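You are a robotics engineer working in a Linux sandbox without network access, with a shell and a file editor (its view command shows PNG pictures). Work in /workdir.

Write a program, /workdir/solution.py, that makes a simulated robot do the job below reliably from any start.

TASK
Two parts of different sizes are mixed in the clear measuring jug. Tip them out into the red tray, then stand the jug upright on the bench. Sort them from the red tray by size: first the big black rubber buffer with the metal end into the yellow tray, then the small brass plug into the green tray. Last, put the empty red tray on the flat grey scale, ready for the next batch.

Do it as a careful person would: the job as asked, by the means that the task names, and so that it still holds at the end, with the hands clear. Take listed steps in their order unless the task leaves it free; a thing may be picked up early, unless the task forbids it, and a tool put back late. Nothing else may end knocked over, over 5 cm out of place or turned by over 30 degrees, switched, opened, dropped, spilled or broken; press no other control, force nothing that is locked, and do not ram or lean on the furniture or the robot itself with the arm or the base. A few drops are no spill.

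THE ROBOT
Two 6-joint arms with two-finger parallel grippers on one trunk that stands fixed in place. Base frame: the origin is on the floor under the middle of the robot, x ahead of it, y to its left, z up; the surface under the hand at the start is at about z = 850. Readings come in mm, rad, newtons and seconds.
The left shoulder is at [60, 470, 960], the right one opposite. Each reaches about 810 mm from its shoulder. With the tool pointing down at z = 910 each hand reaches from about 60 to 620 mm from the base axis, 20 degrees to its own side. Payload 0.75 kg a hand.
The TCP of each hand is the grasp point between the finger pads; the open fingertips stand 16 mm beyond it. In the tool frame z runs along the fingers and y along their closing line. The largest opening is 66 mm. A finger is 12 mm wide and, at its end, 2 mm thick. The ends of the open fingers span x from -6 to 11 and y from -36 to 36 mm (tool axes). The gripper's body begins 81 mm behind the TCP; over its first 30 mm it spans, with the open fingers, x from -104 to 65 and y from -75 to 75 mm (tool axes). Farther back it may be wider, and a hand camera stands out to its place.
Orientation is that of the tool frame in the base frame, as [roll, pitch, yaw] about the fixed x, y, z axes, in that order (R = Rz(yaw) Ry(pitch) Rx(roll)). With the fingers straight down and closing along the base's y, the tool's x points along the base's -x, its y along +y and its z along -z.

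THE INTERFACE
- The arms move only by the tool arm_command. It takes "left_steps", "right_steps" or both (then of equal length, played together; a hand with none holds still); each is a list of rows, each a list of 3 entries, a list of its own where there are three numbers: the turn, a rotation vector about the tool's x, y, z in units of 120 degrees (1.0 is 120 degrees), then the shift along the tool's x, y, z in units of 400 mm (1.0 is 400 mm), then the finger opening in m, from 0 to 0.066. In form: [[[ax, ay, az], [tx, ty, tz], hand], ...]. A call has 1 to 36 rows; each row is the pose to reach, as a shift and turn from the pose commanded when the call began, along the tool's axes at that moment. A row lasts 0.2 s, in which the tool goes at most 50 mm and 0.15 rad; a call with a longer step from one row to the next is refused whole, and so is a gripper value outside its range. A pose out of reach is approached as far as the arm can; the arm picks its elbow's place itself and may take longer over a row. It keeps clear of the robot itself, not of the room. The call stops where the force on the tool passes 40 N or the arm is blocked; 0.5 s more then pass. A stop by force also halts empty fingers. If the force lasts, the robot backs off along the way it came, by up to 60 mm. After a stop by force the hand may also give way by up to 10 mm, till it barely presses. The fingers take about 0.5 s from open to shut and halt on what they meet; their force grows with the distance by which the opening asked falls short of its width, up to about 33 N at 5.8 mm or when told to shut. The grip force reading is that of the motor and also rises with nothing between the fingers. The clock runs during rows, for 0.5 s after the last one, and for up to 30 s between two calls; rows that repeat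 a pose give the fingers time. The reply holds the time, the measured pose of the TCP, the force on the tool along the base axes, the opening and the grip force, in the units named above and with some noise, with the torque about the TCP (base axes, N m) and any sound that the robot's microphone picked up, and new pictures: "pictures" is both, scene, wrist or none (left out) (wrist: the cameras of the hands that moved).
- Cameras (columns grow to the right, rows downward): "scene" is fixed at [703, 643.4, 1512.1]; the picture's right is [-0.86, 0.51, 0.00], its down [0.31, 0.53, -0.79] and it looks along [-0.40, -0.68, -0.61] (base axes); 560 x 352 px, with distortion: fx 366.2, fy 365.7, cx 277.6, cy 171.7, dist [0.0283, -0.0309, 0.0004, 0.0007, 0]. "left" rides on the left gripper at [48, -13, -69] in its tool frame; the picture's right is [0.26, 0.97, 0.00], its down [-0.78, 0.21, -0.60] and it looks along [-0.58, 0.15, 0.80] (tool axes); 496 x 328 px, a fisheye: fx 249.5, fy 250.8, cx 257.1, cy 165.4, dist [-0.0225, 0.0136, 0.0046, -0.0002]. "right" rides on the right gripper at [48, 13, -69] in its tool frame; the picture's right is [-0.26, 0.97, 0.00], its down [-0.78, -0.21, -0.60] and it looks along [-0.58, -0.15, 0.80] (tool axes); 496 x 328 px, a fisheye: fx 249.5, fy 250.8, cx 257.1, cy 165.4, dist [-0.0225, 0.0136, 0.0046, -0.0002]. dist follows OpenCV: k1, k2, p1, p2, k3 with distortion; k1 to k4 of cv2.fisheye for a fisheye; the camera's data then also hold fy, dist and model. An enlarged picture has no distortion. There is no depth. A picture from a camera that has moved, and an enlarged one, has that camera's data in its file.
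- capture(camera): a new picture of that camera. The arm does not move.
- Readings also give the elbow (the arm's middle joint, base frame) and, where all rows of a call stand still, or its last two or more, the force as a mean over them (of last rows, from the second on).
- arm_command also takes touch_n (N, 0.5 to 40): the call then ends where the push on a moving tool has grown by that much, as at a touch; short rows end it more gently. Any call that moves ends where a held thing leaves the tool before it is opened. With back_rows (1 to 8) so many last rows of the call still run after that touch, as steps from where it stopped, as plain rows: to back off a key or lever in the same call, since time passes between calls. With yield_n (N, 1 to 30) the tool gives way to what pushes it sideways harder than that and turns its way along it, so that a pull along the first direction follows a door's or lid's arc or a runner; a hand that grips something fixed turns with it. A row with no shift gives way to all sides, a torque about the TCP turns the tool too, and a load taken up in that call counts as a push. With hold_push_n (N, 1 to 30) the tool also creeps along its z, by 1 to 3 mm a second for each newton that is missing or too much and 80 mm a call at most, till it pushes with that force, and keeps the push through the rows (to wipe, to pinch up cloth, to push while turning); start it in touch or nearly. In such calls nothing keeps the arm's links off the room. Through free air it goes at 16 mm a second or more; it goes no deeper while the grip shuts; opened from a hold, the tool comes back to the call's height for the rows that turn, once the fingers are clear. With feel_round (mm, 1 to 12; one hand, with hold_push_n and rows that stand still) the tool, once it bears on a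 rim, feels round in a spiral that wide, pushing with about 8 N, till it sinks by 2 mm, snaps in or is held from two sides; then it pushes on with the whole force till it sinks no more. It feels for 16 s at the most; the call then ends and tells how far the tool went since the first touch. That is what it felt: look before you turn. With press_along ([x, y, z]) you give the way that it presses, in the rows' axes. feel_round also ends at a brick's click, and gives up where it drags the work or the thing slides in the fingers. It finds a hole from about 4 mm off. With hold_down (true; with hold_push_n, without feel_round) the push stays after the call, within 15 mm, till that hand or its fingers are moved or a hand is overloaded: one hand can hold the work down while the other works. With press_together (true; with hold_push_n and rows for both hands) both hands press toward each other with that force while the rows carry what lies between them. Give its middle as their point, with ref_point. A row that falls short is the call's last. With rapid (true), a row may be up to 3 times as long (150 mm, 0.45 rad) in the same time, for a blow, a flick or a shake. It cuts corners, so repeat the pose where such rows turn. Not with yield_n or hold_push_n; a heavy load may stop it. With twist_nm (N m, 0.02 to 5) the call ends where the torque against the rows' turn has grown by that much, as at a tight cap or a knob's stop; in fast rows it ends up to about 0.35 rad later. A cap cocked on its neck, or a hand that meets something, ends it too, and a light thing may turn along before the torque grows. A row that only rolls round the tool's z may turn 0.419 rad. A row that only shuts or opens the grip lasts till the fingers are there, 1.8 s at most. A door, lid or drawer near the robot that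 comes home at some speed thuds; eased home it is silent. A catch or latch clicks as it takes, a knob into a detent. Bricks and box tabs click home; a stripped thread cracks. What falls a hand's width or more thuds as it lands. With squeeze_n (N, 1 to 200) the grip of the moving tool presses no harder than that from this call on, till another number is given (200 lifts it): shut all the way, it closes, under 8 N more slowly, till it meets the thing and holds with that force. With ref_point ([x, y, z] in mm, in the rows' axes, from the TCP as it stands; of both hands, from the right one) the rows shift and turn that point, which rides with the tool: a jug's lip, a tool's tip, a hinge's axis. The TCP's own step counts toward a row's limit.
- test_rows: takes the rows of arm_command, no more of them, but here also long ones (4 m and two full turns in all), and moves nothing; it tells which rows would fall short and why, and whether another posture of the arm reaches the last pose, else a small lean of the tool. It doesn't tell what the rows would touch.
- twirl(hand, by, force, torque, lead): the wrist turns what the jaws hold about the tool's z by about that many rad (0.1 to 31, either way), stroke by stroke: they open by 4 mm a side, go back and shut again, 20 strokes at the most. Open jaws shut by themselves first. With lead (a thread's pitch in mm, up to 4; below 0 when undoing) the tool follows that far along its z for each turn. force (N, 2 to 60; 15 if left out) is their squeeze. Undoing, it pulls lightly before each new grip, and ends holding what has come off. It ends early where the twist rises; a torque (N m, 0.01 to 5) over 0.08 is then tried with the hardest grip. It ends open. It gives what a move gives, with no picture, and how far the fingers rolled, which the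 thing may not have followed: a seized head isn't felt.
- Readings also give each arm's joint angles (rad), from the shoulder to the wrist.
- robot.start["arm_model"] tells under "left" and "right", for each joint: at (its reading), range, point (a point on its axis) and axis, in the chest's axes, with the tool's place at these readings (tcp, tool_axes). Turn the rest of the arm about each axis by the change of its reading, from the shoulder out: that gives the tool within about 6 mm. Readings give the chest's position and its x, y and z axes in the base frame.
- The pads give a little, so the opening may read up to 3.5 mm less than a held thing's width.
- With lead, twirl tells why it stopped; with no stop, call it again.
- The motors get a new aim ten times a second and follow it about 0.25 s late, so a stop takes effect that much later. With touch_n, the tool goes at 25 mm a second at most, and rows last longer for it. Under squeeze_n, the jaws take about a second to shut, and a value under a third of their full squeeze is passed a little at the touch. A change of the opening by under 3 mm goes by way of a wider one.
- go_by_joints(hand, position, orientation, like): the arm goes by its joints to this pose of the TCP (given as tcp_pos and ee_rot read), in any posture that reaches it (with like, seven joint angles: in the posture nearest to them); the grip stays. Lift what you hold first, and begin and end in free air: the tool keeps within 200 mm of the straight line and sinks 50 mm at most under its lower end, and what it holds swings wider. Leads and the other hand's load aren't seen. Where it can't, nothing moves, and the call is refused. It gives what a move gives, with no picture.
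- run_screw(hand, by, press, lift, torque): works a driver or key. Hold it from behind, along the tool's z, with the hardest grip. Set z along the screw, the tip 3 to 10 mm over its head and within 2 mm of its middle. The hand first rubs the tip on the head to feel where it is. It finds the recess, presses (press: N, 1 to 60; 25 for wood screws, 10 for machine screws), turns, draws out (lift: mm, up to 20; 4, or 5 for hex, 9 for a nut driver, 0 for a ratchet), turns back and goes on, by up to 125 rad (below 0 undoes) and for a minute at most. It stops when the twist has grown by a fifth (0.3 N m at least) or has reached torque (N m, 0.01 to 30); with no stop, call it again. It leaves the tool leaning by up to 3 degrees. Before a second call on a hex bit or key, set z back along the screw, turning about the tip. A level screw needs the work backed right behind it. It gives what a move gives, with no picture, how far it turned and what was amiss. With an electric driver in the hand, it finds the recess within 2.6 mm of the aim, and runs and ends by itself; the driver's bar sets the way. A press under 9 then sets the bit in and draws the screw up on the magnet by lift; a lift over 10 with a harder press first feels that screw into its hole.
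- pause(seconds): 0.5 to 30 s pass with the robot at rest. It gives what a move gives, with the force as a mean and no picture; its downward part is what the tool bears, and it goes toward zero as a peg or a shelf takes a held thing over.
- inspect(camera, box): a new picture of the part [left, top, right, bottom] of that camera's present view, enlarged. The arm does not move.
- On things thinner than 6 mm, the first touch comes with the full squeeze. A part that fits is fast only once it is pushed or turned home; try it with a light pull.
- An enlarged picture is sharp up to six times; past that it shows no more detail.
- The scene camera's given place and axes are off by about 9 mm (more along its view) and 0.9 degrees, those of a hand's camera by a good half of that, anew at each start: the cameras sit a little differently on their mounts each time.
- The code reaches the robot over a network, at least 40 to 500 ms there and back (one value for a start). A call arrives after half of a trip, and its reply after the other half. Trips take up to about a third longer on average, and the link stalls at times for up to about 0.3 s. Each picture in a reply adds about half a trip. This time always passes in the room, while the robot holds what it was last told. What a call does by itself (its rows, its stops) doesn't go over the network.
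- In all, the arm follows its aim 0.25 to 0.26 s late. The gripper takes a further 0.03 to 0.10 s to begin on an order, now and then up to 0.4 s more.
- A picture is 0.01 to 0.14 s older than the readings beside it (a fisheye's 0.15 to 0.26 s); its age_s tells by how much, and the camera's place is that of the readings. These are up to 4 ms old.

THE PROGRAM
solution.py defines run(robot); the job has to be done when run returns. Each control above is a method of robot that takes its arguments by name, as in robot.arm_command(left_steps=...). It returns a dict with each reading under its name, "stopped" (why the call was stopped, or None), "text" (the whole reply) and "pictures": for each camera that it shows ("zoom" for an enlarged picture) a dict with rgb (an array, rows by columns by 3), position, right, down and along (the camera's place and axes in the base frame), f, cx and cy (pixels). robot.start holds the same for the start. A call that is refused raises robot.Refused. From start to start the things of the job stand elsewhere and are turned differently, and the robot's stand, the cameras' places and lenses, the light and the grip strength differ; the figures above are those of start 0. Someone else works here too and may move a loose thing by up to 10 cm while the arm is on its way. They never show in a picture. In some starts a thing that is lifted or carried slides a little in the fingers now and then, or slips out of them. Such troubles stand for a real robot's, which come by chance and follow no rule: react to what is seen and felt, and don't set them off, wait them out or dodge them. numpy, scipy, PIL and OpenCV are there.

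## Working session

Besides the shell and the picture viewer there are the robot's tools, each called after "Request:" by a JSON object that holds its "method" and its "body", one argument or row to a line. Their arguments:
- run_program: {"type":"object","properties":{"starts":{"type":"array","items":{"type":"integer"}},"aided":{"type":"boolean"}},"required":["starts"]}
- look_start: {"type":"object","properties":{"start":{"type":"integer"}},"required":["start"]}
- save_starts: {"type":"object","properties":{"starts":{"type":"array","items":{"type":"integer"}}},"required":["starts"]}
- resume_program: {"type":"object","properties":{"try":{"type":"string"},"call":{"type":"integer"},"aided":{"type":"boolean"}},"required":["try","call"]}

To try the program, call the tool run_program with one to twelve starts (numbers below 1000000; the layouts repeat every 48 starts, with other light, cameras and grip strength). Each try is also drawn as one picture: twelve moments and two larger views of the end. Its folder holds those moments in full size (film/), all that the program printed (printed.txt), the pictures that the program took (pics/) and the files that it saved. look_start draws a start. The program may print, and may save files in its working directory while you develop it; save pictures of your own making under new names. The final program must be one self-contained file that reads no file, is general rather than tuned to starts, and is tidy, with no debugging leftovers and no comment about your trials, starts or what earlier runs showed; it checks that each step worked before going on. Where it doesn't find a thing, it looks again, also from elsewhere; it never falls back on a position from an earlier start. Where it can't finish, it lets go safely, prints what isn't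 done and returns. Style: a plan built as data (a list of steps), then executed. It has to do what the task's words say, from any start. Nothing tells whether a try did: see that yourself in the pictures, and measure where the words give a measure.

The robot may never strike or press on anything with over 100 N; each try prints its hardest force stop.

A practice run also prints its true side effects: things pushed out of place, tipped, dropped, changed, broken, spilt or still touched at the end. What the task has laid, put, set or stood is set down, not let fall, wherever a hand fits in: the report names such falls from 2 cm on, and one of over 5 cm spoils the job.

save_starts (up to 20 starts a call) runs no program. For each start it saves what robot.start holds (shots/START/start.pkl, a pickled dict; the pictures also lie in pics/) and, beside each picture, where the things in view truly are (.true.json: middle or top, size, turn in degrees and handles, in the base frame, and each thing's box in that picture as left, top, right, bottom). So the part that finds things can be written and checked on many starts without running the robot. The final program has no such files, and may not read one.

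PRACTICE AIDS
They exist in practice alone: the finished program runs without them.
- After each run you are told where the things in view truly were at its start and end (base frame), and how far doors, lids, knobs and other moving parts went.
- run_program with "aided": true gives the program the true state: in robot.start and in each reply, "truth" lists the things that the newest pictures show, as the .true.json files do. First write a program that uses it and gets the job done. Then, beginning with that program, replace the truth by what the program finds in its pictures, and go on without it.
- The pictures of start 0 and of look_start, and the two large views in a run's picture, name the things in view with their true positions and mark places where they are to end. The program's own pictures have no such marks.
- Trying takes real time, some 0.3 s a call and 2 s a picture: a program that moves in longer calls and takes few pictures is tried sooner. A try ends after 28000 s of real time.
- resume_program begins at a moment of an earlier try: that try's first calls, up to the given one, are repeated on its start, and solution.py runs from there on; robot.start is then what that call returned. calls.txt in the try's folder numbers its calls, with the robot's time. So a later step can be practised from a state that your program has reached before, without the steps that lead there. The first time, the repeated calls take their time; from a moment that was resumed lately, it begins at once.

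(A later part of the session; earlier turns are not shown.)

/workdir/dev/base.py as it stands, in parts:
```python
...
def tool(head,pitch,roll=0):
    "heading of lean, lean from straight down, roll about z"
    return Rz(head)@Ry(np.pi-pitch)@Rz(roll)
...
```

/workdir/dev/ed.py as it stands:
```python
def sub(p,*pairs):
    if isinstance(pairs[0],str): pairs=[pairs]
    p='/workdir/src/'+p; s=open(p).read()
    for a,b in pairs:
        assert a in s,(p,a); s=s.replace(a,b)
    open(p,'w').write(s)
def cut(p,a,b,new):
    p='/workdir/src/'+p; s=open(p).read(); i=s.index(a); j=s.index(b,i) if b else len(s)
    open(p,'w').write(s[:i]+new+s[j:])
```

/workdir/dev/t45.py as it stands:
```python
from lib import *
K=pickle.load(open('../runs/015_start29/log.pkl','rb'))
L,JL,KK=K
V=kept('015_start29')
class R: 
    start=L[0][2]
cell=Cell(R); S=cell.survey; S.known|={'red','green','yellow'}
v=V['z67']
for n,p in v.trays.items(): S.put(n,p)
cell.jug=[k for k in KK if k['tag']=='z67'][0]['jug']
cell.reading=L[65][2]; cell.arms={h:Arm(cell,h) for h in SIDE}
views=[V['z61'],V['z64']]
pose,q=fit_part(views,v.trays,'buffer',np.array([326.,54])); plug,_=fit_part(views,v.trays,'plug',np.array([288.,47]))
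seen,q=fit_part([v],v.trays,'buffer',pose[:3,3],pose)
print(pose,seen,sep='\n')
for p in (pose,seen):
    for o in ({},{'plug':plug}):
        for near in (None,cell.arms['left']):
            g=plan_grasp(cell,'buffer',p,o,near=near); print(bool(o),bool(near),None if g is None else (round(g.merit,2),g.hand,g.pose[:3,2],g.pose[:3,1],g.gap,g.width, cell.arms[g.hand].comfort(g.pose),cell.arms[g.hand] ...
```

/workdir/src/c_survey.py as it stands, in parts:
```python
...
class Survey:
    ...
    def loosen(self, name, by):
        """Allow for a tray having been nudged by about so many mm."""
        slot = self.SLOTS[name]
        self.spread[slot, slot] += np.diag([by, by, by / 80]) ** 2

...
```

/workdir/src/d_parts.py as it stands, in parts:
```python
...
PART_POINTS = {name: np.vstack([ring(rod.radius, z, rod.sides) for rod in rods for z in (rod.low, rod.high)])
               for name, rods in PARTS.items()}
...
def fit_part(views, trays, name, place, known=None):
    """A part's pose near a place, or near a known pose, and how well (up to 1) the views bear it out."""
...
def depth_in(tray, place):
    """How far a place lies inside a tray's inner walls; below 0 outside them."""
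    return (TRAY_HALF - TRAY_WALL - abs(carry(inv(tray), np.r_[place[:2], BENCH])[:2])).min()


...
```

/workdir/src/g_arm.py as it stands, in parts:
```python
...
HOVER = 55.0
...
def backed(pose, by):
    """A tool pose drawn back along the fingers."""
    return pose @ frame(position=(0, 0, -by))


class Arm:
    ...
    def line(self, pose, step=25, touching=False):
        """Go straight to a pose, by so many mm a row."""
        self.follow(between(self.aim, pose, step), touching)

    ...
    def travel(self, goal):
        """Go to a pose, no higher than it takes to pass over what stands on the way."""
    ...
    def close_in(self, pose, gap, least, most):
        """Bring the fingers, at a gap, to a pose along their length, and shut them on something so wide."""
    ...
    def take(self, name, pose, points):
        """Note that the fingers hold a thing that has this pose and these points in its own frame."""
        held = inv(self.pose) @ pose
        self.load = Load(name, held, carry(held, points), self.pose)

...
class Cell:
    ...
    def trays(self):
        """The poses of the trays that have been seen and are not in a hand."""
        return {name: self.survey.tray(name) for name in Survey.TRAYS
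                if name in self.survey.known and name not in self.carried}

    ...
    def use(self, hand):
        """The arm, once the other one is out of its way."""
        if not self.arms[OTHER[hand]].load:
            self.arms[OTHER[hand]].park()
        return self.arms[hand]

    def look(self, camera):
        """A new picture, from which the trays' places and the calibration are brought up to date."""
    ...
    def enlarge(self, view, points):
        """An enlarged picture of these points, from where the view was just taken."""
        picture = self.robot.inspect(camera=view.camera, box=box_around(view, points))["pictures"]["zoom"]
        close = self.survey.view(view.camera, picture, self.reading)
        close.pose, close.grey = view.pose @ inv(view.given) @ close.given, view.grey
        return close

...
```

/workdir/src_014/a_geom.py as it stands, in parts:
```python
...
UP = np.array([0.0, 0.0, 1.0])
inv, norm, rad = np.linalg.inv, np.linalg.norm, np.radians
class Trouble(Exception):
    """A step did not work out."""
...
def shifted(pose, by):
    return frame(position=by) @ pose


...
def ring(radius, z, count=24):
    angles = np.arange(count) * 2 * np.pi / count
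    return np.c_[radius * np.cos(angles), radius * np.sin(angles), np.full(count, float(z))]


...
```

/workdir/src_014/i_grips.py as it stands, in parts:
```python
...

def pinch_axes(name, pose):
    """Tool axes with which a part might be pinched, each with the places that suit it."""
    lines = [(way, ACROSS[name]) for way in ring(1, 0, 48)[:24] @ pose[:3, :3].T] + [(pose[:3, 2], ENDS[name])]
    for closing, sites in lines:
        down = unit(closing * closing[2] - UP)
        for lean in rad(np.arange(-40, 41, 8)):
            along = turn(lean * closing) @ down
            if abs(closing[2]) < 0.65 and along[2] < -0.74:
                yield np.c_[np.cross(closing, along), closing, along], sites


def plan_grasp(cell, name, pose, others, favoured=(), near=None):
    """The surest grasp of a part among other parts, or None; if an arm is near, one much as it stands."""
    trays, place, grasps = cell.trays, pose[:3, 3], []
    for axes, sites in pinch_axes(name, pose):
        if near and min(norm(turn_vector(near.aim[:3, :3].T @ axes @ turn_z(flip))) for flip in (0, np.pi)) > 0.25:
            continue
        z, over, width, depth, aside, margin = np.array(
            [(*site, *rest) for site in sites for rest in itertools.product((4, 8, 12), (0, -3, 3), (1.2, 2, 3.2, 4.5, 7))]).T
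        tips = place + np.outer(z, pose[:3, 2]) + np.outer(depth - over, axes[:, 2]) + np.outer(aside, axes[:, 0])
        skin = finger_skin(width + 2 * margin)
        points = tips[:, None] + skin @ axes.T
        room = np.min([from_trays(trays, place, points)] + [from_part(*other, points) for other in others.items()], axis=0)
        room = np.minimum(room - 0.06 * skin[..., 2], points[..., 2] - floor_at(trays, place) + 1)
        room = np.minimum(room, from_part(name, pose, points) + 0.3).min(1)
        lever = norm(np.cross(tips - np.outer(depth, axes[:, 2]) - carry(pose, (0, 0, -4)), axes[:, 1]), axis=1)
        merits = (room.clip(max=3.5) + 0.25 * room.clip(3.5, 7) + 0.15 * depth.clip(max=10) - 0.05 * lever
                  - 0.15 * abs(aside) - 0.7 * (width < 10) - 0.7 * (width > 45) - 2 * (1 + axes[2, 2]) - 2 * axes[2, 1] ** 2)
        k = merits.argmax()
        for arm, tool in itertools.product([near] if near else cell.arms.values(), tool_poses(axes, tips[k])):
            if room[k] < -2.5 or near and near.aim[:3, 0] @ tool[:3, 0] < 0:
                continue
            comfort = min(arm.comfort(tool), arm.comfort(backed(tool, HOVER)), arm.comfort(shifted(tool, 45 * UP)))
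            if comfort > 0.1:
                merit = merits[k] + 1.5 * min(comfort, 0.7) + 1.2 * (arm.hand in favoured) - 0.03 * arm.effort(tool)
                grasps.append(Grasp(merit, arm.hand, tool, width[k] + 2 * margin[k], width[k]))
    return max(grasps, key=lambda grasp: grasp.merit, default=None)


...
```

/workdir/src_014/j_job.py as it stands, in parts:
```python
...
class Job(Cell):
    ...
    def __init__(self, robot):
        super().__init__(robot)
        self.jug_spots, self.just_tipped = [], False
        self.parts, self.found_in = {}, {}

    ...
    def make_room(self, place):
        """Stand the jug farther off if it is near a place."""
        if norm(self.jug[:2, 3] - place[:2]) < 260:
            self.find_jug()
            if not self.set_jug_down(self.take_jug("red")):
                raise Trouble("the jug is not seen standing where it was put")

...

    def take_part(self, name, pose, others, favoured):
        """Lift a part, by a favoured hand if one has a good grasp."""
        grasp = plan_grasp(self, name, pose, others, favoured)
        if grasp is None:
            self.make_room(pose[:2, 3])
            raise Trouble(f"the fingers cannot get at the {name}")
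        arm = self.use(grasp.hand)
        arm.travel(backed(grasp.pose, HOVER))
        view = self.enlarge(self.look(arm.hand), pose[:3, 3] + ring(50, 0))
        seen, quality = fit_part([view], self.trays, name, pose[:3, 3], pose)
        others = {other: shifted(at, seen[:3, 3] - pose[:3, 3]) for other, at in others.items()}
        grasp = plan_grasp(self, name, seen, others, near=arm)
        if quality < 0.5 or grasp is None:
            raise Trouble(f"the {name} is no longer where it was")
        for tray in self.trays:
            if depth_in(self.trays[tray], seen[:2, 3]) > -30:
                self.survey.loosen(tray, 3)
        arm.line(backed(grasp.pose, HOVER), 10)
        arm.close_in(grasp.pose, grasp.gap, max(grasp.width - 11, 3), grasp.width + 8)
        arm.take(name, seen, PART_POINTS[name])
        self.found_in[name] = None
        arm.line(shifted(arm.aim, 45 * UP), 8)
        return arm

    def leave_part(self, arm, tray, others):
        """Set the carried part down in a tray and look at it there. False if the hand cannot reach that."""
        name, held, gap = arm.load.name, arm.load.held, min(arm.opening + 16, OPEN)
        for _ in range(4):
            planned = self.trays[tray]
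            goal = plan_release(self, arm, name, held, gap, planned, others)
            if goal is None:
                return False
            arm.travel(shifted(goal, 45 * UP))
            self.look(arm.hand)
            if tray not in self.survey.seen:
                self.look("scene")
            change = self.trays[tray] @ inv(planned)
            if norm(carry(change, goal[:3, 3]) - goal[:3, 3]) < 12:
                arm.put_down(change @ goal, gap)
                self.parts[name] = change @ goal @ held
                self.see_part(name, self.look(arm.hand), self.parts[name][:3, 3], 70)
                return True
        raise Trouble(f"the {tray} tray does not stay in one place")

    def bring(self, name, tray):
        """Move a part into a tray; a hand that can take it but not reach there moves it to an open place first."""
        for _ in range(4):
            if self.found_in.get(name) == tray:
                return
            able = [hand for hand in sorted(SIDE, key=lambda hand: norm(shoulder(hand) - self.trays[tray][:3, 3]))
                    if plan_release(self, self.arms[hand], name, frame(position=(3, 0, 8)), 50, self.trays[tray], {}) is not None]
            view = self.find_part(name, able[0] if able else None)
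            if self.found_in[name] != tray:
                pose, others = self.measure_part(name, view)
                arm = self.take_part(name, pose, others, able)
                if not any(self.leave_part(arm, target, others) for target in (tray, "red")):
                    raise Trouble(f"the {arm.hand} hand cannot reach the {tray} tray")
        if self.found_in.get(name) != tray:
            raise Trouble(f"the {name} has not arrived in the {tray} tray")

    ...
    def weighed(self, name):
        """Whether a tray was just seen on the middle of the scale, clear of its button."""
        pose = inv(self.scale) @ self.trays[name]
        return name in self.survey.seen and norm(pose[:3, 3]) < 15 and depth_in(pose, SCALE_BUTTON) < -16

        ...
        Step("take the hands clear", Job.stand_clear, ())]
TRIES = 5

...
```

```bash
cd /workdir/dev; python - <<'E'
from ed import *
cut('j_job.py','    def take_part(','    def leave_part(','''    def reach_for(self, name, pose, others, favoured):
        """Poise a hand over a part, a favoured one if it has a good grasp. Returns the pose seen from there and the grasp."""
        for _ in range(3):
            if (grasp := plan_grasp(self, name, pose, others, favoured)) is None:
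                self.make_room(pose[:2, 3])
                break
            arm = self.use(grasp.hand)
            arm.travel(backed(grasp.pose, HOVER))
            view = self.enlarge(self.look(arm.hand), pose[:3, 3] + ring(50, 0))
            seen, quality = fit_part([view], self.trays, name, pose[:3, 3], pose)
            if quality < 0.5:
                raise Trouble(f"the {name} is no longer where it was")
            pose, others = seen, {other: shifted(at, seen[:3, 3] - pose[:3, 3]) for other, at in others.items()}
            if (grasp := plan_grasp(self, name, pose, others, near=arm)) is not None:
                return pose, grasp
        raise Trouble(f"the fingers cannot get at the {name}")

    def take_part(self, name, pose, grasp):
        """Lift a part with the hand that is poised over it."""
        arm = self.arms[grasp.hand]
        for tray in self.trays:
            if depth_in(self.trays[tray], pose[:2, 3]) > -30:
                self.survey.loosen(tray, 3)
        self.tried.append((name, grasp.pose))
        arm.line(backed(grasp.pose, HOVER), 10)
        arm.close_in(grasp.pose, grasp.gap, max(grasp.width - 11, 3), grasp.width + 8)
        arm.take(name, pose, PART_POINTS[name])
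        self.found_in[name] = None
        arm.line(shifted(arm.aim, 45 * UP), 8)
        return arm

''')
sub('j_job.py','arm = self.take_part(name, pose, others, able)','arm = self.take_part(name, *self.reach_for(name, pose, others, able))')
sub('j_job.py','self.parts, self.found_in = {}, {}','self.parts, self.found_in, self.tried = {}, {}, []')
sub('j_job.py','TRIES = 5','TRIES = 7')
sub('i_grips.py','''def pinch_axes(name, pose):
    """Tool axes with which a part might be pinched, each with the places that suit it."""''','''def pinch_axes(name, pose, steepness):
    """Tool axes, at least so steep, with which a part might be pinched, each with the places that suit it."""''')
sub('i_grips.py','if abs(closing[2]) < 0.65 and along[2] < -0.74:','if along[2] < -steepness:')
sub('i_grips.py','for axes, sites in pinch_axes(name, pose):','''tried = [tool for part, tool in cell.tried if part == name and norm(tool[:3, 3] - place) < 50]
    for axes, sites in pinch_axes(name, pose, 0.68 if near else 0.75):''')
sub('i_grips.py','''        k = merits.argmax()
''','''        merits -= 1.2 * sum((abs(np.diag(tool[:3, :3].T @ axes)) > 0.95).all() for tool in tried)
        k = merits.argmax()
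''')
sub('i_grips.py','''"""The surest grasp of a part among other parts, or None; if an arm is near, one much as it stands."""''','''"""The surest grasp of a part among other parts, or None. Grasps like those tried there in vain count for less.

    If an arm is near, only grasps much as it stands are weighed.
    """''')
E
sed -i 's/^cell=Cell(R)/cell=Job(R)/' t45.py; python t45.py | tail -4; sh mk.sh; (python t36.py 0 > mc0.txt &) ; python t36.py 1 > mc1.txt; sleep 20; cat mc0.txt mc1.txt | cut -c1-120
```

```text
False False (np.float64(4.79), 'right', array([ 0.02,  0.59, -0.8 ]), array([0.02, 0.8 , 0.59]), np.float64(44.0), np.float64(30.0), 1.0, 1.0)
False True (np.float64(4.21), 'left', array([ 0.42,  0.53, -0.73]), array([0.02, 0.8 , 0.59]), np.float64(44.0), np.float64(30.0), np.float64(0.8333285142229063), np.float64(0.32305253607576767))
True False (np.float64(4.79), 'right', array([ 0.02,  0.59, -0.8 ]), array([0.02, 0.8 , 0.59]), np.float64(44.0), np.float64(30.0), 1.0, 1.0)
True True (np.float64(4.21), 'left', array([ 0.42,  0.53, -0.73]), array([0.02, 0.8 , 0.59]), np.float64(44.0), np.float64(30.0), np.float64(0.8333285142229063), np.float64(0.32305253607576767))
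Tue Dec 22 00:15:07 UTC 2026
Still running in the background as job /tmp/bash_jobs.1000/70a238db1db1 (pid 6787).
```

```bash
cd /workdir/runs; ls | wc -l; grep -H -B3 "FAILED it slipped\|left the tool" */notes.txt | grep -v "look\|==" | cut -c1-170 | head -50; echo; grep -H "MOVED" */notes.txt | cut -c1-110 | tail -30
```

```text
53
009_start6/notes.txt-[121] close_in right err [-1.2 -0.2  1.7] gap 2.30
009_start6/notes.txt:[125] STOPPED stopped in row 14 (right hand): the held thing left the tool; the commanded pose is now the measured one
--
009_start6/notes.txt-[217] FAILED the red tray has not come up with the hand
009_start6/notes.txt:[218] STOPPED stopped in row 1 (right hand): the held thing left the tool; the commanded pose is now the measured one
--
012_start10/notes.txt-[94] plan_grasp plug (7.25 right <[397.  -14.  878.2] tilt170 yaw100> 44.00 30.00)
012_start10/notes.txt-[100] follow right touch err [0.5 0.5 0. ]
012_start10/notes.txt-[101] close_in right err [-0.1  0.   1.2] gap 29.00
012_start10/notes.txt:[103] STOPPED stopped in row 11 (right hand): the held thing left the tool; the commanded pose is now the measured one
012_start10/notes.txt-[103] TROUBLE in follow it slipped from the right hand
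012_start10/notes.txt:[103] FAILED it slipped from the right hand
--
012_start6/notes.txt-[137] follow right touch err [ 0.2 -0.5 -0.1]
012_start6/notes.txt-[138] close_in right err [-0.5  0.2  0.6] gap 2.40
012_start6/notes.txt:[139] STOPPED stopped in row 7 (right hand): the held thing left the tool; the commanded pose is now the measured one
012_start6/notes.txt-[139] TROUBLE in follow it slipped from the right hand
012_start6/notes.txt:[139] FAILED it slipped from the right hand
--
012_start8/notes.txt-[91] plan_grasp plug (6.16 left <[409.5  88.2 879.3] tilt167 yaw132> 39.00 30.00)
012_start8/notes.txt-[97] follow left touch err [ 0.5 -1.   4.1]
012_start8/notes.txt-[98] close_in left err [-0.5  0.9 -4.1] gap 29.90
012_start8/notes.txt:[100] STOPPED stopped in row 9 (left hand): the held thing left the tool; the commanded pose is now the measured one
012_start8/notes.txt-[100] TROUBLE in follow it slipped from the left hand
012_start8/notes.txt:[100] FAILED it slipped from the left hand
--
014_start23/notes.txt-[66] plan_grasp buffer (6.01 left <[375.1  32.2 899.5] tilt180 yaw-83> 44.00 30.00)
014_start23/notes.txt-[72] follow left touch err [-0.4  0.7  3.4]
014_start23/notes.txt-[73] close_in left err [-0.6  0.6 -2.2] gap 29.40
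014_start23/notes.txt:[75] STOPPED stopped in row 12 (left hand): the held thing left the tool; the commanded pose is now the measured one
014_start23/notes.txt-[75] TROUBLE in follow it slipped from the left hand
014_start23/notes.txt:[75] FAILED it slipped from the left hand

011_start2/notes.txt:[123] look left gr MOVED {'green'} red [285.4   4.1  79.9]
013_start20/notes.txt:[35] look scene gry MOVED {'yellow'} red [342.6   3.5 -82. ]
013_start7/notes.txt:[92] look right ry MOVED {'yellow'} red [275.2  47.7  -6.7]
013_start7/notes.txt:[104] look scene gry MOVED {'yellow'} red [275.8  47.8  -6.6]
014_start24/notes.txt:[59] look left gry MOVED {'red'} red [304.8 -20.3   2.6]
```

```bash
cd /workdir/dev; cat mc0.txt mc1.txt | cut -c1-120
```

```text
0 [ 15. 150.   0.] [257, 260, 117] l7.3 l6.7 l7.7 l7.0 l6.8 l0.5
2 [ 15. 150.   0.] [224, 236, 96] l7.7 l6.9 r7.6 l2.9 l6.2 l7.3
4 [ 15. 150.   0.] [223, 228, 119] r6.7 r6.8 l7.1 l6.6 l6.6 r6.5
6 [ 15. 150.   0.] [230, 320, 71] r6.0 r6.8 r5.9 r7.4 r7.6 r1.9
8 [ 15.  150.    0.2] [270, 235, 71] r5.6 l1.2 l7.7 l7.2 r5.1 l6.5
10 [ 15. 150.   0.] [222, 275, 110] l7.3 l7.4 l6.8 r5.8 l6.6 l6.6
12 [ 15. 150.   0.] [227, 317, 74] l6.0 l6.5 l5.6 l7.6 l6.5 l2.4
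14 [ 15. 150.   0.] [208, 248, 96] l5.9 l7.5 l7.7 l7.5 l7.7 l6.5
16 [ 15. 150.   0.] [214, 230, 87] l6.5 l6.6 l5.9 l5.7 l5.9 l6.6
18 [ 15. 150.   0.] [252, 258, 104] l7.3 l6.9 l6.0 l7.3 l7.3 l7.2
20 [ 15. 150.   0.] [209, 295, 124] r6.4 l7.5 r5.6 l7.5 r7.7 l2.1
22 [ 15. 150.   0.] [198, 319, 127] l4.0 r7.2 r5.4 r7.5 l6.8 r6.7
24 [ 15. 150.   0.] [261, 266, 88] l6.3 l6.0 l5.5 l6.6 r5.5 r2.6
26 [ 15. 150.   0.] [214, 285, 97] r5.8 l6.2 l7.7 r6.9 l6.4 r7.5
28 [ 15. 150.   0.] [237, 292, 105] l7.3 r6.5 l7.4 l7.0 l7.7 l6.5
30 [ 15. 150.   0.] [232, 276, 101] r5.8 r7.0 r7.6 r6.4 r6.4 l5.9
32 [ 15. 150.   0.] [171, 235, 77] l6.9 l3.1 r7.1 r4.2 l6.8 r6.0
34 [ 15. 150.   0.] [264, 270, 141] l7.7 l7.2 l5.6 l7.5 l7.0 l7.5
36 [ 15. 150.   0.] [226, 281, 123] r5.5 r0.2 r5.4 r7.3 r6.4 r1.1
38 [ 15. 150.   0.] [259, 252, 116] r7.1 r2.6 r7.7 r7.5 r6.0 r6.7
40 [ 15. 150.   0.] [249, 260, 88] l7.3 l7.2 l6.2 l3.3 l6.5 l7.5
42 [ 15. 150.   0.] [214, 279, 110] r5.9 r7.5 r5.8 r3.2 r5.5 r7.3
44 [ 15. 150.   0.] [239, 251, 106] l7.1 r7.1 r5.7 l7.5 r5.9 r6.5
46 [ 15. 150.   0.] [200, 283, 96] l5.7 l5.6 l7.7 l5.6 l7.4 l7.0
1 [ 15. 150.   0.] [258, 296, 113] l5.8 l7.4 l7.2 l6.2 l7.7 l5.8
3 [ 15. 150.   0.] [181, 252, 92] r5.7 r6.5 r7.7 r6.5 r6.5 l7.0
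5 [ 15. 150.   0.] [233, 240, 100] l6.0 r7.2 r6.7 r6.8 r7.7 r7.3
7 [ 15. 150.   0.] [214, 342, 68] r5.9 l7.3 l7.0 l4.8 l7.1 l6.6
9 [ 15. 150.   0.] [241, 247, 87] r7.2 r6.6 r5.4 r7.1 r5.2 r6.0
11 [ 15. 150.   0.] [217, 267, 101] l6.0 l6.8 l7.7 l6.4 l6.6 l6.8
13 [ 15. 150.   0.] [246, 373, 139] l7.4 l0.5 l7.7 l6.6 l5.9 l6.6
15 [ 15. 150.   0.] [223, 283, 128] l6.0 l5.4 l7.7 r7.2 l6.2 l6.6
17 [ 15.  150.    0.4] [199, 227, 92] l5.4 l6.4 l5.9 l7.2 l5.4 l7.2
19 [ 15. 150.   0.] [193, 243, 90] l6.0 r7.4 r5.5 r7.2 r6.6 l6.6
21 [ 15. 150.   0.] [214, 294, 85] l7.7 r6.6 r6.5 l7.5 l6.1 l7.2
23 [ 15. 150.   0.] [201, 254, 105] l5.9 r6.9 l6.0 l6.1 l7.0 l6.4
25 [ 15. 150.   0.] [254, 288, 95] l6.0 l6.1 l6.8 l6.4 l7.7 l6.1
27 [ 15. 150.   0.] [214, 280, 115] l5.1 l6.5 l6.1 l7.5 l5.5 l7.5
29 [ 15. 150.   0.] [212, 290, 105] r5.4 l7.1 r5.5 l7.2 r6.2 r7.4
31 [ 15. 150.   0.] [226, 258, 116] r5.9 r7.4 r5.2 r0.5 r5.9 r5.6
33 [ 15. 150.   0.] [199, 242, 114] l6.2 l6.4 l5.4 l7.3 l7.7 l6.7
35 [ 15. 150.   0.] [270, 248, 105] r7.4 r6.8 r5.5 l3.3 r7.0 l5.4
37 [ 15. 150.   0.] [199, 287, 84] r5.9 r6.7 r6.0 r6.2 r7.7 r7.1
39 [ 15. 150.   0.] [215, 310, 105] l6.8 r7.2 r5.4 r6.7 r6.0 r6.2
41 [ 15. 150.   0.] [211, 277, 97] l3.4 r7.5 l7.7 l6.8 l7.7 l6.3
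43 [ 15. 150.   0.] [212, 274, 82] r6.5 l6.7 l5.9 l6.6 r7.0 l6.6
45 [ 15. 150.   0.] [248, 264, 123] l7.7 l6.8 l7.5 l6.6 l7.7 l6.6
47 [ 15. 120.   0.] [221, 221, 135] l7.7 l6.9 l5.4 l7.3 l5.9 l6.6
```

Request:
{"method": "run_program", "body": {
  "starts": [29,33,34,35,36,37,38,39],
  "aided": true
}}

```text
start 29: the program ran to its end; ended at 451 s after 158 calls; force stops 0; side effects: none; picture: runs/016_start29/film.png
truly, at the start (base frame, mm): measuring jug middle [254.0, 235.0, 922.0], turned -90.0 degrees; parts tray middle [304.0, 3.0, 867.0], turned 98.0 degrees; packing top top [600.0, 95.0, 850.0], turned -90.0 degrees; rubber buffer middle [254.0, 230.0, 879.0], turned -90.0 degrees; parts tray middle [451.0, 188.0, 867.0], turned -166.0 degrees; brass plug middle [254.0, 270.0, 869.0], turned -90.0 degrees; parts tray middle [510.0, -20.0, 867.0], turned 88.0 degrees; flat scale pan top [312.0, -200.0, 868.0], turned -90.0 degrees; flat scale middle [294.0, -200.0, 859.0], turned -90.0 degrees; flat scale tare button middle [208.0, -255.0, 869.0], slid to -0.0 (shut 0.0, open 2.0)
truly, at the end (base frame, mm): measuring jug middle [272.0, 358.0, 922.0], turned -95.0 degrees; parts tray middle [314.0, -199.0, 885.0], turned 89.0 degrees; packing top top [600.0, 95.0, 850.0], turned -90.0 degrees; rubber buffer middle [446.0, 188.0, 873.0], turned 173.0 degrees; parts tray middle [451.0, 188.0, 867.0], turned -166.0 degrees; brass plug middle [525.0, -16.0, 867.0], turned 100.0 degrees; parts tray middle [510.0, -20.0, 867.0], turned 88.0 degrees; flat scale pan top [312.0, -200.0, 868.0], turned -90.0 degrees; emergency stop button middle [490.0, -475.0, 920.0], slid to 0.0 (shut 0.0, open 8.0); sponge middle [224.0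, 600.0, 866.0]; reset button middle [490.0, -543.0, 901.0], slid to -0.0 (shut 0.0, open 4.0); spray bottle middle [510.0, 630.0, 985.0], turned -70.0 degrees; stop button middle [490.0, -611.0, 901.0], slid to -0.0 (shut 0.0, open 4.0); flat scale tare button middle [208.0, -255.0, 869.0], slid to -0.0 (shut 0.0, open 2.0); main switch middle [560.0, -475.0, 908.0], turned to 90.0 degrees (shut 0.0, open 90.0); roller direction switch middle [560.0, -543.0, 907.0], turned to 90.0 degrees (shut 0.0, open 90.0)
truly, parts that move: flat scale tare button slides from 0 (shut) to 2 (open) mm: -0 at the start, -0 to -0 on the way, -0 at the end; emergency stop button slides from 0 (shut) to 8 (open) mm: 0 at the start, 0 to 0 on the way, 0 at the end; reset button slides from 0 (shut) to 4 (open) mm: -0 at the start, -0 to -0 on the way, -0 at the end; stop button slides from 0 (shut) to 4 (open) mm: -0 at the start, -0 to -0 on the way, -0 at the end; main switch turns from 0 (shut) to 90 (open) degrees: 90 at the start, 90 to 90 on the way, 90 at the end; roller direction switch turns from 0 (shut) to 90 (open) degrees: 90 at the start, 90 to 90 on the way, 90 at the end; start button slides from 0 (shut) to 4 (open) mm: -0 at the start, -0 to -0 on the way, -0 at the end; mode switch turns from 0 (shut) to 90 (open) degrees: 0 at the start, 0 to 0 on the way, 0 at the end
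Could not put the plug into the green tray: the right fingers came down on something.
Done.

start 33: the program ran to its end; ended at 430 s after 142 calls; force stops 0; side effects: none; picture: runs/016_start33/film.png
truly, at the start (base frame, mm): measuring jug middle [355.0, 235.0, 922.0], turned -90.0 degrees; parts tray middle [301.0, 3.0, 867.0], turned 51.0 degrees; packing top top [600.0, 95.0, 850.0], turned -90.0 degrees; rubber buffer middle [355.0, 230.0, 879.0], turned -90.0 degrees; parts tray middle [564.0, 203.0, 867.0], turned 27.0 degrees; brass plug middle [355.0, 270.0, 869.0], turned -90.0 degrees; parts tray middle [514.0, -16.0, 867.0], turned 91.0 degrees; flat scale pan top [413.0, -200.0, 868.0], turned -90.0 degrees; emergency stop button middle [490.0, -475.0, 920.0], slid to 0.0 (shut 0.0, open 8.0); reset button middle [490.0, -543.0, 901.0], slid to -0.0 (shut 0.0, open 4.0); stop button middle [490.0, -611.0, 901.0], slid to -0.0 (shut 0.0, open 4.0); flat scale tare button middle [309.0, -255.0, 869.0], slid to -0.0 (shut 0.0, open 2.0); main switch middle [560.0, -475.0, 908.0], turned to 90.0 degrees (shut 0.0, open 90.0); roller direction switch middle [560.0, -543.0, 907.0], turned to 90.0 degrees (shut 0.0, open 90.0); start button middle [490.0, -679.0, 901.0], slid to -0.0 (shut 0.0, open 4.0); mode switch middle [560.0, -611.0, 907.0], turned to 0.0 degrees (shut 0.0, open 90.0)
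truly, at the end (base frame, mm): measuring jug middle [369.0, 386.0, 922.0], turned -91.0 degrees; parts tray middle [413.0, -200.0, 885.0], turned -91.0 degrees; packing top top [600.0, 95.0, 850.0], turned -90.0 degrees; rubber buffer middle [564.0, 198.0, 874.0], turned -146.0 degrees; parts tray middle [563.0, 202.0, 867.0], turned 27.0 degrees; brass plug middle [527.0, -25.0, 867.0], turned -51.0 degrees; parts tray middle [514.0, -16.0, 867.0], turned 91.0 degrees; flat scale pan top [413.0, -200.0, 868.0], turned -90.0 degrees; sponge middle [325.0, 600.0, 866.0]; emergency stop button middle [490.0, -475.0, 920.0], slid to 0.0 (shut 0.0, open 8.0); reset button middle [490.0, -543.0, 901.0], slid to -0.0 (shut 0.0, open 4.0); flat scale tare button middle [309.0, -255.0, 869.0], slid to -0.0 (shut 0.0, open 2.0); stop button middle [490.0, -611.0, 901.0], slid to -0.0 (shut 0.0, open 4.0); main switch middle [560.0, -475.0, 908.0], turned to 90.0 degrees (shut 0.0, open 90.0); roller direction switch middle [560.0, -543.0, 907.0], turned to 90.0 degrees (shut 0.0, open 90.0); start button middle [490.0, -679.0, 901.0], slid to -0.0 (shut 0.0, open 4.0)
truly, parts that move: emergency stop button slides from 0 (shut) to 8 (open) mm: 0 at the start, 0 to 0 on the way, 0 at the end; reset button slides from 0 (shut) to 4 (open) mm: -0 at the start, -0 to -0 on the way, -0 at the end; stop button slides from 0 (shut) to 4 (open) mm: -0 at the start, -0 to -0 on the way, -0 at the end; flat scale tare button slides from 0 (shut) to 2 (open) mm: -0 at the start, -0 to -0 on the way, -0 at the end; main switch turns from 0 (shut) to 90 (open) degrees: 90 at the start, 90 to 90 on the way, 90 at the end; roller direction switch turns from 0 (shut) to 90 (open) degrees: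 90 at the start, 90 to 90 on the way, 90 at the end; start button slides from 0 (shut) to 4 (open) mm: -0 at the start, -0 to -0 on the way, -0 at the end; mode switch turns from 0 (shut) to 90 (open) degrees: 0 at the start, 0 to 0 on the way, 0 at the end
Done.

start 34: the program ran to its end; ended at 395 s after 140 calls; force stops 0; side effects: none; picture: runs/016_start34/film.png
truly, at the start (base frame, mm): measuring jug middle [318.0, 285.0, 922.0], turned -90.0 degrees; parts tray middle [315.0, 24.0, 867.0], turned -6.0 degrees; packing top top [650.0, 145.0, 850.0], turned -90.0 degrees; rubber buffer middle [318.0, 280.0, 879.0], turned -90.0 degrees; parts tray middle [496.0, 218.0, 867.0], turned 50.0 degrees; brass plug middle [318.0, 320.0, 869.0], turned -90.0 degrees; parts tray middle [520.0, 29.0, 867.0], turned -6.0 degrees; flat scale pan top [376.0, -150.0, 868.0], turned -90.0 degrees; emergency stop button middle [540.0, -425.0, 920.0], slid to 0.0 (shut 0.0, open 8.0); reset button middle [540.0, -493.0, 901.0], slid to -0.0 (shut 0.0, open 4.0); stop button middle [540.0, -561.0, 901.0], slid to -0.0 (shut 0.0, open 4.0); start button middle [540.0, -629.0, 901.0], slid to -0.0 (shut 0.0, open 4.0); flat scale tare button middle [272.0, -205.0, 869.0], slid to -0.0 (shut 0.0, open 2.0); roller direction switch middle [610.0, -493.0, 907.0], turned to 90.0 degrees (shut 0.0, open 90.0); main switch middle [610.0, -425.0, 908.0], turned to 90.0 degrees (shut 0.0, open 90.0); mode switch middle [610.0, -561.0, 907.0], turned to 0.0 degrees (shut 0.0, open 90.0)
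truly, at the end (base frame, mm): measuring jug middle [336.0, 437.0, 922.0], turned -92.0 degrees; parts tray middle [377.0, -151.0, 885.0], turned -91.0 degrees; packing top top [650.0, 145.0, 850.0], turned -90.0 degrees; rubber buffer middle [493.0, 209.0, 874.0], turned -151.0 degrees; parts tray middle [495.0, 217.0, 867.0], turned 50.0 degrees; brass plug middle [490.0, 8.0, 869.0], turned 38.0 degrees; parts tray middle [520.0, 29.0, 867.0], turned -6.0 degrees; flat scale pan top [376.0, -150.0, 868.0], turned -90.0 degrees; sponge middle [288.0, 650.0, 866.0]; emergency stop button middle [540.0, -425.0, 920.0], slid to 0.0 (shut 0.0, open 8.0); reset button middle [540.0, -493.0, 901.0], slid to -0.0 (shut 0.0, open 4.0); stop button middle [540.0, -561.0, 901.0], slid to -0.0 (shut 0.0, open 4.0); flat scale tare button middle [272.0, -205.0, 869.0], slid to -0.0 (shut 0.0, open 2.0); start button middle [540.0, -629.0, 901.0], slid to -0.0 (shut 0.0, open 4.0); roller direction switch middle [610.0, -493.0, 907.0], turned to 90.0 degrees (shut 0.0, open 90.0); main switch middle [610.0, -425.0, 908.0], turned to 90.0 degrees (shut 0.0, open 90.0)
truly, parts that move: emergency stop button slides from 0 (shut) to 8 (open) mm: 0 at the start, 0 to 0 on the way, 0 at the end; reset button slides from 0 (shut) to 4 (open) mm: -0 at the start, -0 to -0 on the way, -0 at the end; stop button slides from 0 (shut) to 4 (open) mm: -0 at the start, -0 to -0 on the way, -0 at the end; start button slides from 0 (shut) to 4 (open) mm: -0 at the start, -0 to -0 on the way, -0 at the end; flat scale tare button slides from 0 (shut) to 2 (open) mm: -0 at the start, -0 to -0 on the way, -0 at the end; roller direction switch turns from 0 (shut) to 90 (open) degrees: 90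 at the start, 90 to 90 on the way, 90 at the end; main switch turns from 0 (shut) to 90 (open) degrees: 90 at the start, 90 to 90 on the way, 90 at the end; mode switch turns from 0 (shut) to 90 (open) degrees: 0 at the start, 0 to 0 on the way, 0 at the end
Done.

start 35: the program ran to its end; ended at 391 s after 140 calls; force stops 0; side effects: none; picture: runs/016_start35/film.png
truly, at the start (base frame, mm): measuring jug middle [334.0, 235.0, 922.0], turned -90.0 degrees; parts tray middle [386.0, -30.0, 867.0], turned -179.0 degrees; packing top top [650.0, 95.0, 850.0], turned -90.0 degrees; rubber buffer middle [334.0, 230.0, 879.0], turned -90.0 degrees; parts tray middle [522.0, 199.0, 867.0], turned 144.0 degrees; brass plug middle [334.0, 270.0, 869.0], turned -90.0 degrees; parts tray middle [544.0, 0.0, 867.0], turned -90.0 degrees; flat scale pan top [392.0, -200.0, 868.0], turned -90.0 degrees; flat scale middle [374.0, -200.0, 859.0], turned -90.0 degrees; flat scale tare button middle [288.0, -255.0, 869.0], slid to -0.0 (shut 0.0, open 2.0)
truly, at the end (base frame, mm): measuring jug middle [349.0, 387.0, 922.0], turned -92.0 degrees; parts tray middle [396.0, -198.0, 885.0], turned 90.0 degrees; packing top top [650.0, 95.0, 850.0], turned -90.0 degrees; rubber buffer middle [529.0, 199.0, 874.0], turned 29.0 degrees; parts tray middle [522.0, 199.0, 867.0], turned 144.0 degrees; brass plug middle [539.0, 2.0, 867.0], turned -8.0 degrees; parts tray middle [544.0, 0.0, 867.0], turned -90.0 degrees; flat scale pan top [392.0, -200.0, 868.0], turned -90.0 degrees; emergency stop button middle [540.0, -475.0, 920.0], slid to 0.0 (shut 0.0, open 8.0); flat scale tare button middle [288.0, -255.0, 869.0], slid to -0.0 (shut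 0.0, open 2.0); reset button middle [540.0, -543.0, 901.0], slid to -0.0 (shut 0.0, open 4.0); stop button middle [540.0, -611.0, 901.0], slid to -0.0 (shut 0.0, open 4.0); flat scale middle [374.0, -200.0, 859.0], turned -90.0 degrees; main switch middle [610.0, -475.0, 908.0], turned to 90.0 degrees (shut 0.0, open 90.0); roller direction switch middle [610.0, -543.0, 907.0], turned to 90.0 degrees (shut 0.0, open 90.0); start button middle [540.0, -679.0, 901.0], slid to -0.0 (shut 0.0, open 4.0)
truly, parts that move: flat scale tare button slides from 0 (shut) to 2 (open) mm: -0 at the start, -0 to -0 on the way, -0 at the end; emergency stop button slides from 0 (shut) to 8 (open) mm: 0 at the start, 0 to 0 on the way, 0 at the end; reset button slides from 0 (shut) to 4 (open) mm: -0 at the start, -0 to -0 on the way, -0 at the end; stop button slides from 0 (shut) to 4 (open) mm: -0 at the start, -0 to -0 on the way, -0 at the end; main switch turns from 0 (shut) to 90 (open) degrees: 90 at the start, 90 to 90 on the way, 90 at the end; roller direction switch turns from 0 (shut) to 90 (open) degrees: 90 at the start, 90 to 90 on the way, 90 at the end; start button slides from 0 (shut) to 4 (open) mm: -0 at the start, -0 to -0 on the way, -0 at the end; print button slides from 0 (shut) to 4 (open) mm: -0 at the start, -0 to -0 on the way, -0 at the end
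Done.

start 36: the program ran to its end; ended at 374 s after 138 calls; force stops 0; side effects: none; picture: runs/016_start36/film.png
truly, at the start (base frame, mm): measuring jug middle [320.0, 124.0, 922.0], turned -90.0 degrees; parts tray middle [291.0, -111.0, 867.0], turned 155.0 degrees; packing top top [600.0, 45.0, 850.0], turned -90.0 degrees; rubber buffer middle [320.0, 119.0, 879.0], turned -90.0 degrees; parts tray middle [513.0, 48.0, 867.0], turned 13.0 degrees; brass plug middle [320.0, 159.0, 869.0], turned -90.0 degrees; parts tray middle [575.0, -112.0, 867.0], turned 1.0 degrees; flat scale pan top [378.0, -311.0, 868.0], turned -90.0 degrees; flat scale middle [360.0, -311.0, 859.0], turned -90.0 degrees; flat scale tare button middle [274.0, -366.0, 869.0], slid to -0.0 (shut 0.0, open 2.0)
truly, at the end (base frame, mm): measuring jug middle [343.0, 271.0, 922.0], turned -91.0 degrees; parts tray middle [377.0, -312.0, 885.0], turned 90.0 degrees; packing top top [600.0, 45.0, 850.0], turned -90.0 degrees; rubber buffer middle [505.0, 59.0, 874.0], turned -42.0 degrees; parts tray middle [513.0, 48.0, 867.0], turned 13.0 degrees; brass plug middle [581.0, -81.0, 867.0], turned 19.0 degrees; parts tray middle [575.0, -112.0, 867.0], turned 1.0 degrees; flat scale pan top [378.0, -311.0, 868.0], turned -90.0 degrees; sponge middle [290.0, 489.0, 866.0]; flat scale tare button middle [274.0, -366.0, 869.0], slid to -0.0 (shut 0.0, open 2.0); emergency stop button middle [490.0, -525.0, 920.0], slid to 0.0 (shut 0.0, open 8.0); flat scale middle [360.0, -311.0, 859.0], turned -90.0 degrees; reset button middle [490.0, -593.0, 901.0], slid to -0.0 (shut 0.0, open 4.0); microfibre cloth middle [515.0, 444.0, 862.0]; main switch middle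 [560.0, -525.0, 908.0], turned to 90.0 degrees (shut 0.0, open 90.0); stop button middle [490.0, -661.0, 901.0], slid to -0.0 (shut 0.0, open 4.0)
truly, parts that move: flat scale tare button slides from 0 (shut) to 2 (open) mm: -0 at the start, -0 to -0 on the way, -0 at the end; emergency stop button slides from 0 (shut) to 8 (open) mm: 0 at the start, 0 to 0 on the way, 0 at the end; reset button slides from 0 (shut) to 4 (open) mm: -0 at the start, -0 to -0 on the way, -0 at the end; main switch turns from 0 (shut) to 90 (open) degrees: 90 at the start, 90 to 90 on the way, 90 at the end; stop button slides from 0 (shut) to 4 (open) mm: -0 at the start, -0 to -0 on the way, -0 at the end; roller direction switch turns from 0 (shut) to 90 (open) degrees: 90 at the start, 90 to 90 on the way, 90 at the end; start button slides from 0 (shut) to 4 (open) mm: -0 at the start, -0 to -0 on the way, -0 at the end; spray bottle trigger turns from 0 (shut) to 20 (open) degrees: -0 at the start, -0 to -0 on the way, -0 at the end
Done.

start 37: the program ran to its end; ended at 375 s after 139 calls; force stops 0; side effects: none; picture: runs/016_start37/film.png
truly, at the start (base frame, mm): measuring jug middle [320.0, 142.0, 922.0], turned -90.0 degrees; parts tray middle [354.0, -93.0, 867.0], turned -136.0 degrees; packing top top [600.0, 45.0, 850.0], turned -90.0 degrees; rubber buffer middle [320.0, 137.0, 879.0], turned -90.0 degrees; parts tray middle [508.0, 112.0, 867.0], turned 6.0 degrees; brass plug middle [320.0, 177.0, 869.0], turned -90.0 degrees; parts tray middle [609.0, -82.0, 867.0], turned 103.0 degrees; flat scale pan top [378.0, -293.0, 868.0], turned -90.0 degrees; flat scale middle [360.0, -293.0, 859.0], turned -90.0 degrees; flat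 scale tare button middle [274.0, -348.0, 869.0], slid to -0.0 (shut 0.0, open 2.0)
truly, at the end (base frame, mm): measuring jug middle [339.0, 292.0, 922.0], turned -90.0 degrees; parts tray middle [379.0, -294.0, 885.0], turned -90.0 degrees; packing top top [600.0, 45.0, 850.0], turned -90.0 degrees; rubber buffer middle [490.0, 91.0, 873.0], turned -123.0 degrees; parts tray middle [510.0, 110.0, 867.0], turned 6.0 degrees; brass plug middle [621.0, -76.0, 867.0], turned 134.0 degrees; parts tray middle [609.0, -82.0, 867.0], turned 103.0 degrees; flat scale pan top [378.0, -293.0, 868.0], turned -90.0 degrees; flat scale tare button middle [274.0, -348.0, 869.0], slid to -0.0 (shut 0.0, open 2.0); emergency stop button middle [490.0, -525.0, 920.0], slid to 0.0 (shut 0.0, open 8.0); flat scale middle [360.0, -293.0, 859.0], turned -90.0 degrees; reset button middle [490.0, -593.0, 901.0], slid to -0.0 (shut 0.0, open 4.0); main switch middle [560.0, -525.0, 908.0], turned to 90.0 degrees (shut 0.0, open 90.0); microfibre cloth middle [515.0, 444.0, 862.0]; stop button middle [490.0, -661.0, 901.0], slid to -0.0 (shut 0.0, open 4.0); roller direction switch middle [560.0, -593.0, 907.0], turned to 90.0 degrees (shut 0.0, open 90.0)
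truly, parts that move: flat scale tare button slides from 0 (shut) to 2 (open) mm: -0 at the start, -0 to -0 on the way, -0 at the end; emergency stop button slides from 0 (shut) to 8 (open) mm: 0 at the start, 0 to 0 on the way, 0 at the end; reset button slides from 0 (shut) to 4 (open) mm: -0 at the start, -0 to -0 on the way, -0 at the end; main switch turns from 0 (shut) to 90 (open) degrees: 90 at the start, 90 to 90 on the way, 90 at the end; stop button slides from 0 (shut) to 4 (open) mm: -0 at the start, -0 to -0 on the way, -0 at the end; start button slides from 0 (shut) to 4 (open) mm: -0 at the start, -0 to -0 on the way, -0 at the end; clamp switch turns from 0 (shut) to 90 (open) degrees: 0 at the start, 0 to 0 on the way, 0 at the end; roller direction switch turns from 0 (shut) to 90 (open) degrees: 90 at the start, 90 to 90 on the way, 90 at the end
Done.

start 38: the program ran to its end; ended at 516 s after 166 calls; force stops 0; side effects: none; picture: runs/016_start38/film.png
truly, at the start (base frame, mm): measuring jug middle [320.0, 176.0, 922.0], turned -90.0 degrees; parts tray middle [338.0, -79.0, 867.0], turned 178.0 degrees; packing top top [600.0, 95.0, 850.0], turned -90.0 degrees; rubber buffer middle [320.0, 171.0, 879.0], turned -90.0 degrees; parts tray middle [502.0, 148.0, 867.0], turned -135.0 degrees; brass plug middle [320.0, 211.0, 869.0], turned -90.0 degrees; parts tray middle [539.0, -57.0, 867.0], turned -15.0 degrees; flat scale pan top [378.0, -259.0, 868.0], turned -90.0 degrees; flat scale middle [360.0, -259.0, 859.0], turned -90.0 degrees; flat scale tare button middle [274.0, -314.0, 869.0], slid to -0.0 (shut 0.0, open 2.0); sponge middle [290.0, 541.0, 866.0]
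truly, at the end (base frame, mm): measuring jug middle [338.0, 324.0, 922.0], turned -96.0 degrees; parts tray middle [381.0, -259.0, 885.0], turned 90.0 degrees; packing top top [600.0, 95.0, 850.0], turned -90.0 degrees; rubber buffer middle [492.0, 155.0, 874.0], turned -38.0 degrees; parts tray middle [502.0, 148.0, 867.0], turned -135.0 degrees; brass plug middle [547.0, -31.0, 869.0], turned 4.0 degrees; parts tray middle [539.0, -57.0, 867.0], turned -15.0 degrees; flat scale pan top [378.0, -259.0, 868.0], turned -90.0 degrees; emergency stop button middle [490.0, -475.0, 920.0], slid to 0.0 (shut 0.0, open 8.0); flat scale tare button middle [274.0, -314.0, 869.0], slid to -0.0 (shut 0.0, open 2.0); reset button middle [490.0, -543.0, 901.0], slid to -0.0 (shut 0.0, open 4.0); stop button middle [490.0, -611.0, 901.0], slid to -0.0 (shut 0.0, open 4.0); flat scale middle [360.0, -259.0, 859.0], turned -90.0 degrees; main switch middle [560.0, -475.0, 908.0], turned to 90.0 degrees (shut 0.0, open 90.0); roller direction switch middle [560.0, -543.0, 907.0], turned to 90.0 degrees (shut 0.0, open 90.0); start button middle [490.0, -679.0, 901.0], slid to -0.0 (shut 0.0, open 4.0)
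truly, parts that move: flat scale tare button slides from 0 (shut) to 2 (open) mm: -0 at the start, -0 to -0 on the way, -0 at the end; emergency stop button slides from 0 (shut) to 8 (open) mm: 0 at the start, 0 to 0 on the way, 0 at the end; reset button slides from 0 (shut) to 4 (open) mm: -0 at the start, -0 to -0 on the way, -0 at the end; stop button slides from 0 (shut) to 4 (open) mm: -0 at the start, -0 to -0 on the way, -0 at the end; main switch turns from 0 (shut) to 90 (open) degrees: 90 at the start, 90 to 90 on the way, 90 at the end; roller direction switch turns from 0 (shut) to 90 (open) degrees: 90 at the start, 90 to 90 on the way, 90 at the end; start button slides from 0 (shut) to 4 (open) mm: -0 at the start, -0 to -0 on the way, -0 at the end; read button slides from 0 (shut) to 4 (open) mm: -0 at the start, -0 to -0 on the way, -0 at the end
Done.

start 39: the program ran to its end; ended at 367 s after 137 calls; force stops 0; side effects: none; picture: runs/016_start39/film.png
truly, at the start (base frame, mm): measuring jug middle [320.0, 189.0, 922.0], turned -90.0 degrees; parts tray middle [306.0, -50.0, 867.0], turned -86.0 degrees; packing top top [600.0, 95.0, 850.0], turned -90.0 degrees; rubber buffer middle [320.0, 184.0, 879.0], turned -90.0 degrees; parts tray middle [520.0, 153.0, 867.0], turned 99.0 degrees; brass plug middle [320.0, 224.0, 869.0], turned -90.0 degrees; parts tray middle [587.0, -61.0, 867.0], turned 12.0 degrees; flat scale pan top [378.0, -246.0, 868.0], turned -90.0 degrees; flat scale middle [360.0, -246.0, 859.0], turned -90.0 degrees; flat scale tare button middle [274.0, -301.0, 869.0], slid to -0.0 (shut 0.0, open 2.0)
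truly, at the end (base frame, mm): measuring jug middle [334.0, 344.0, 922.0], turned -90.0 degrees; parts tray middle [381.0, -244.0, 885.0], turned -90.0 degrees; packing top top [600.0, 95.0, 850.0], turned -90.0 degrees; rubber buffer middle [522.0, 158.0, 874.0], turned -62.0 degrees; parts tray middle [520.0, 153.0, 867.0], turned 99.0 degrees; brass plug middle [589.0, -58.0, 867.0], turned 128.0 degrees; parts tray middle [587.0, -61.0, 867.0], turned 12.0 degrees; flat scale pan top [378.0, -246.0, 868.0], turned -90.0 degrees; emergency stop button middle [490.0, -475.0, 920.0], slid to 0.0 (shut 0.0, open 8.0); flat scale tare button middle [274.0, -301.0, 869.0], slid to -0.0 (shut 0.0, open 2.0); reset button middle [490.0, -543.0, 901.0], slid to -0.0 (shut 0.0, open 4.0); stop button middle [490.0, -611.0, 901.0], slid to -0.0 (shut 0.0, open 4.0); main switch middle [560.0, -475.0, 908.0], turned to 90.0 degrees (shut 0.0, open 90.0); flat scale middle [360.0, -246.0, 859.0], turned -90.0 degrees; roller direction switch middle [560.0, -543.0, 907.0], turned to 90.0 degrees (shut 0.0, open 90.0); start button middle [490.0, -679.0, 901.0], slid to -0.0 (shut 0.0, open 4.0)
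truly, parts that move: flat scale tare button slides from 0 (shut) to 2 (open) mm: -0 at the start, -0 to -0 on the way, -0 at the end; emergency stop button slides from 0 (shut) to 8 (open) mm: 0 at the start, 0 to 0 on the way, 0 at the end; reset button slides from 0 (shut) to 4 (open) mm: -0 at the start, -0 to -0 on the way, -0 at the end; stop button slides from 0 (shut) to 4 (open) mm: -0 at the start, -0 to -0 on the way, -0 at the end; main switch turns from 0 (shut) to 90 (open) degrees: 90 at the start, 90 to 90 on the way, 90 at the end; roller direction switch turns from 0 (shut) to 90 (open) degrees: 90 at the start, 90 to 90 on the way, 90 at the end; start button slides from 0 (shut) to 4 (open) mm: -0 at the start, -0 to -0 on the way, -0 at the end; mode switch turns from 0 (shut) to 90 (open) degrees: 0 at the start, 0 to 0 on the way, 0 at the end
Done.
```

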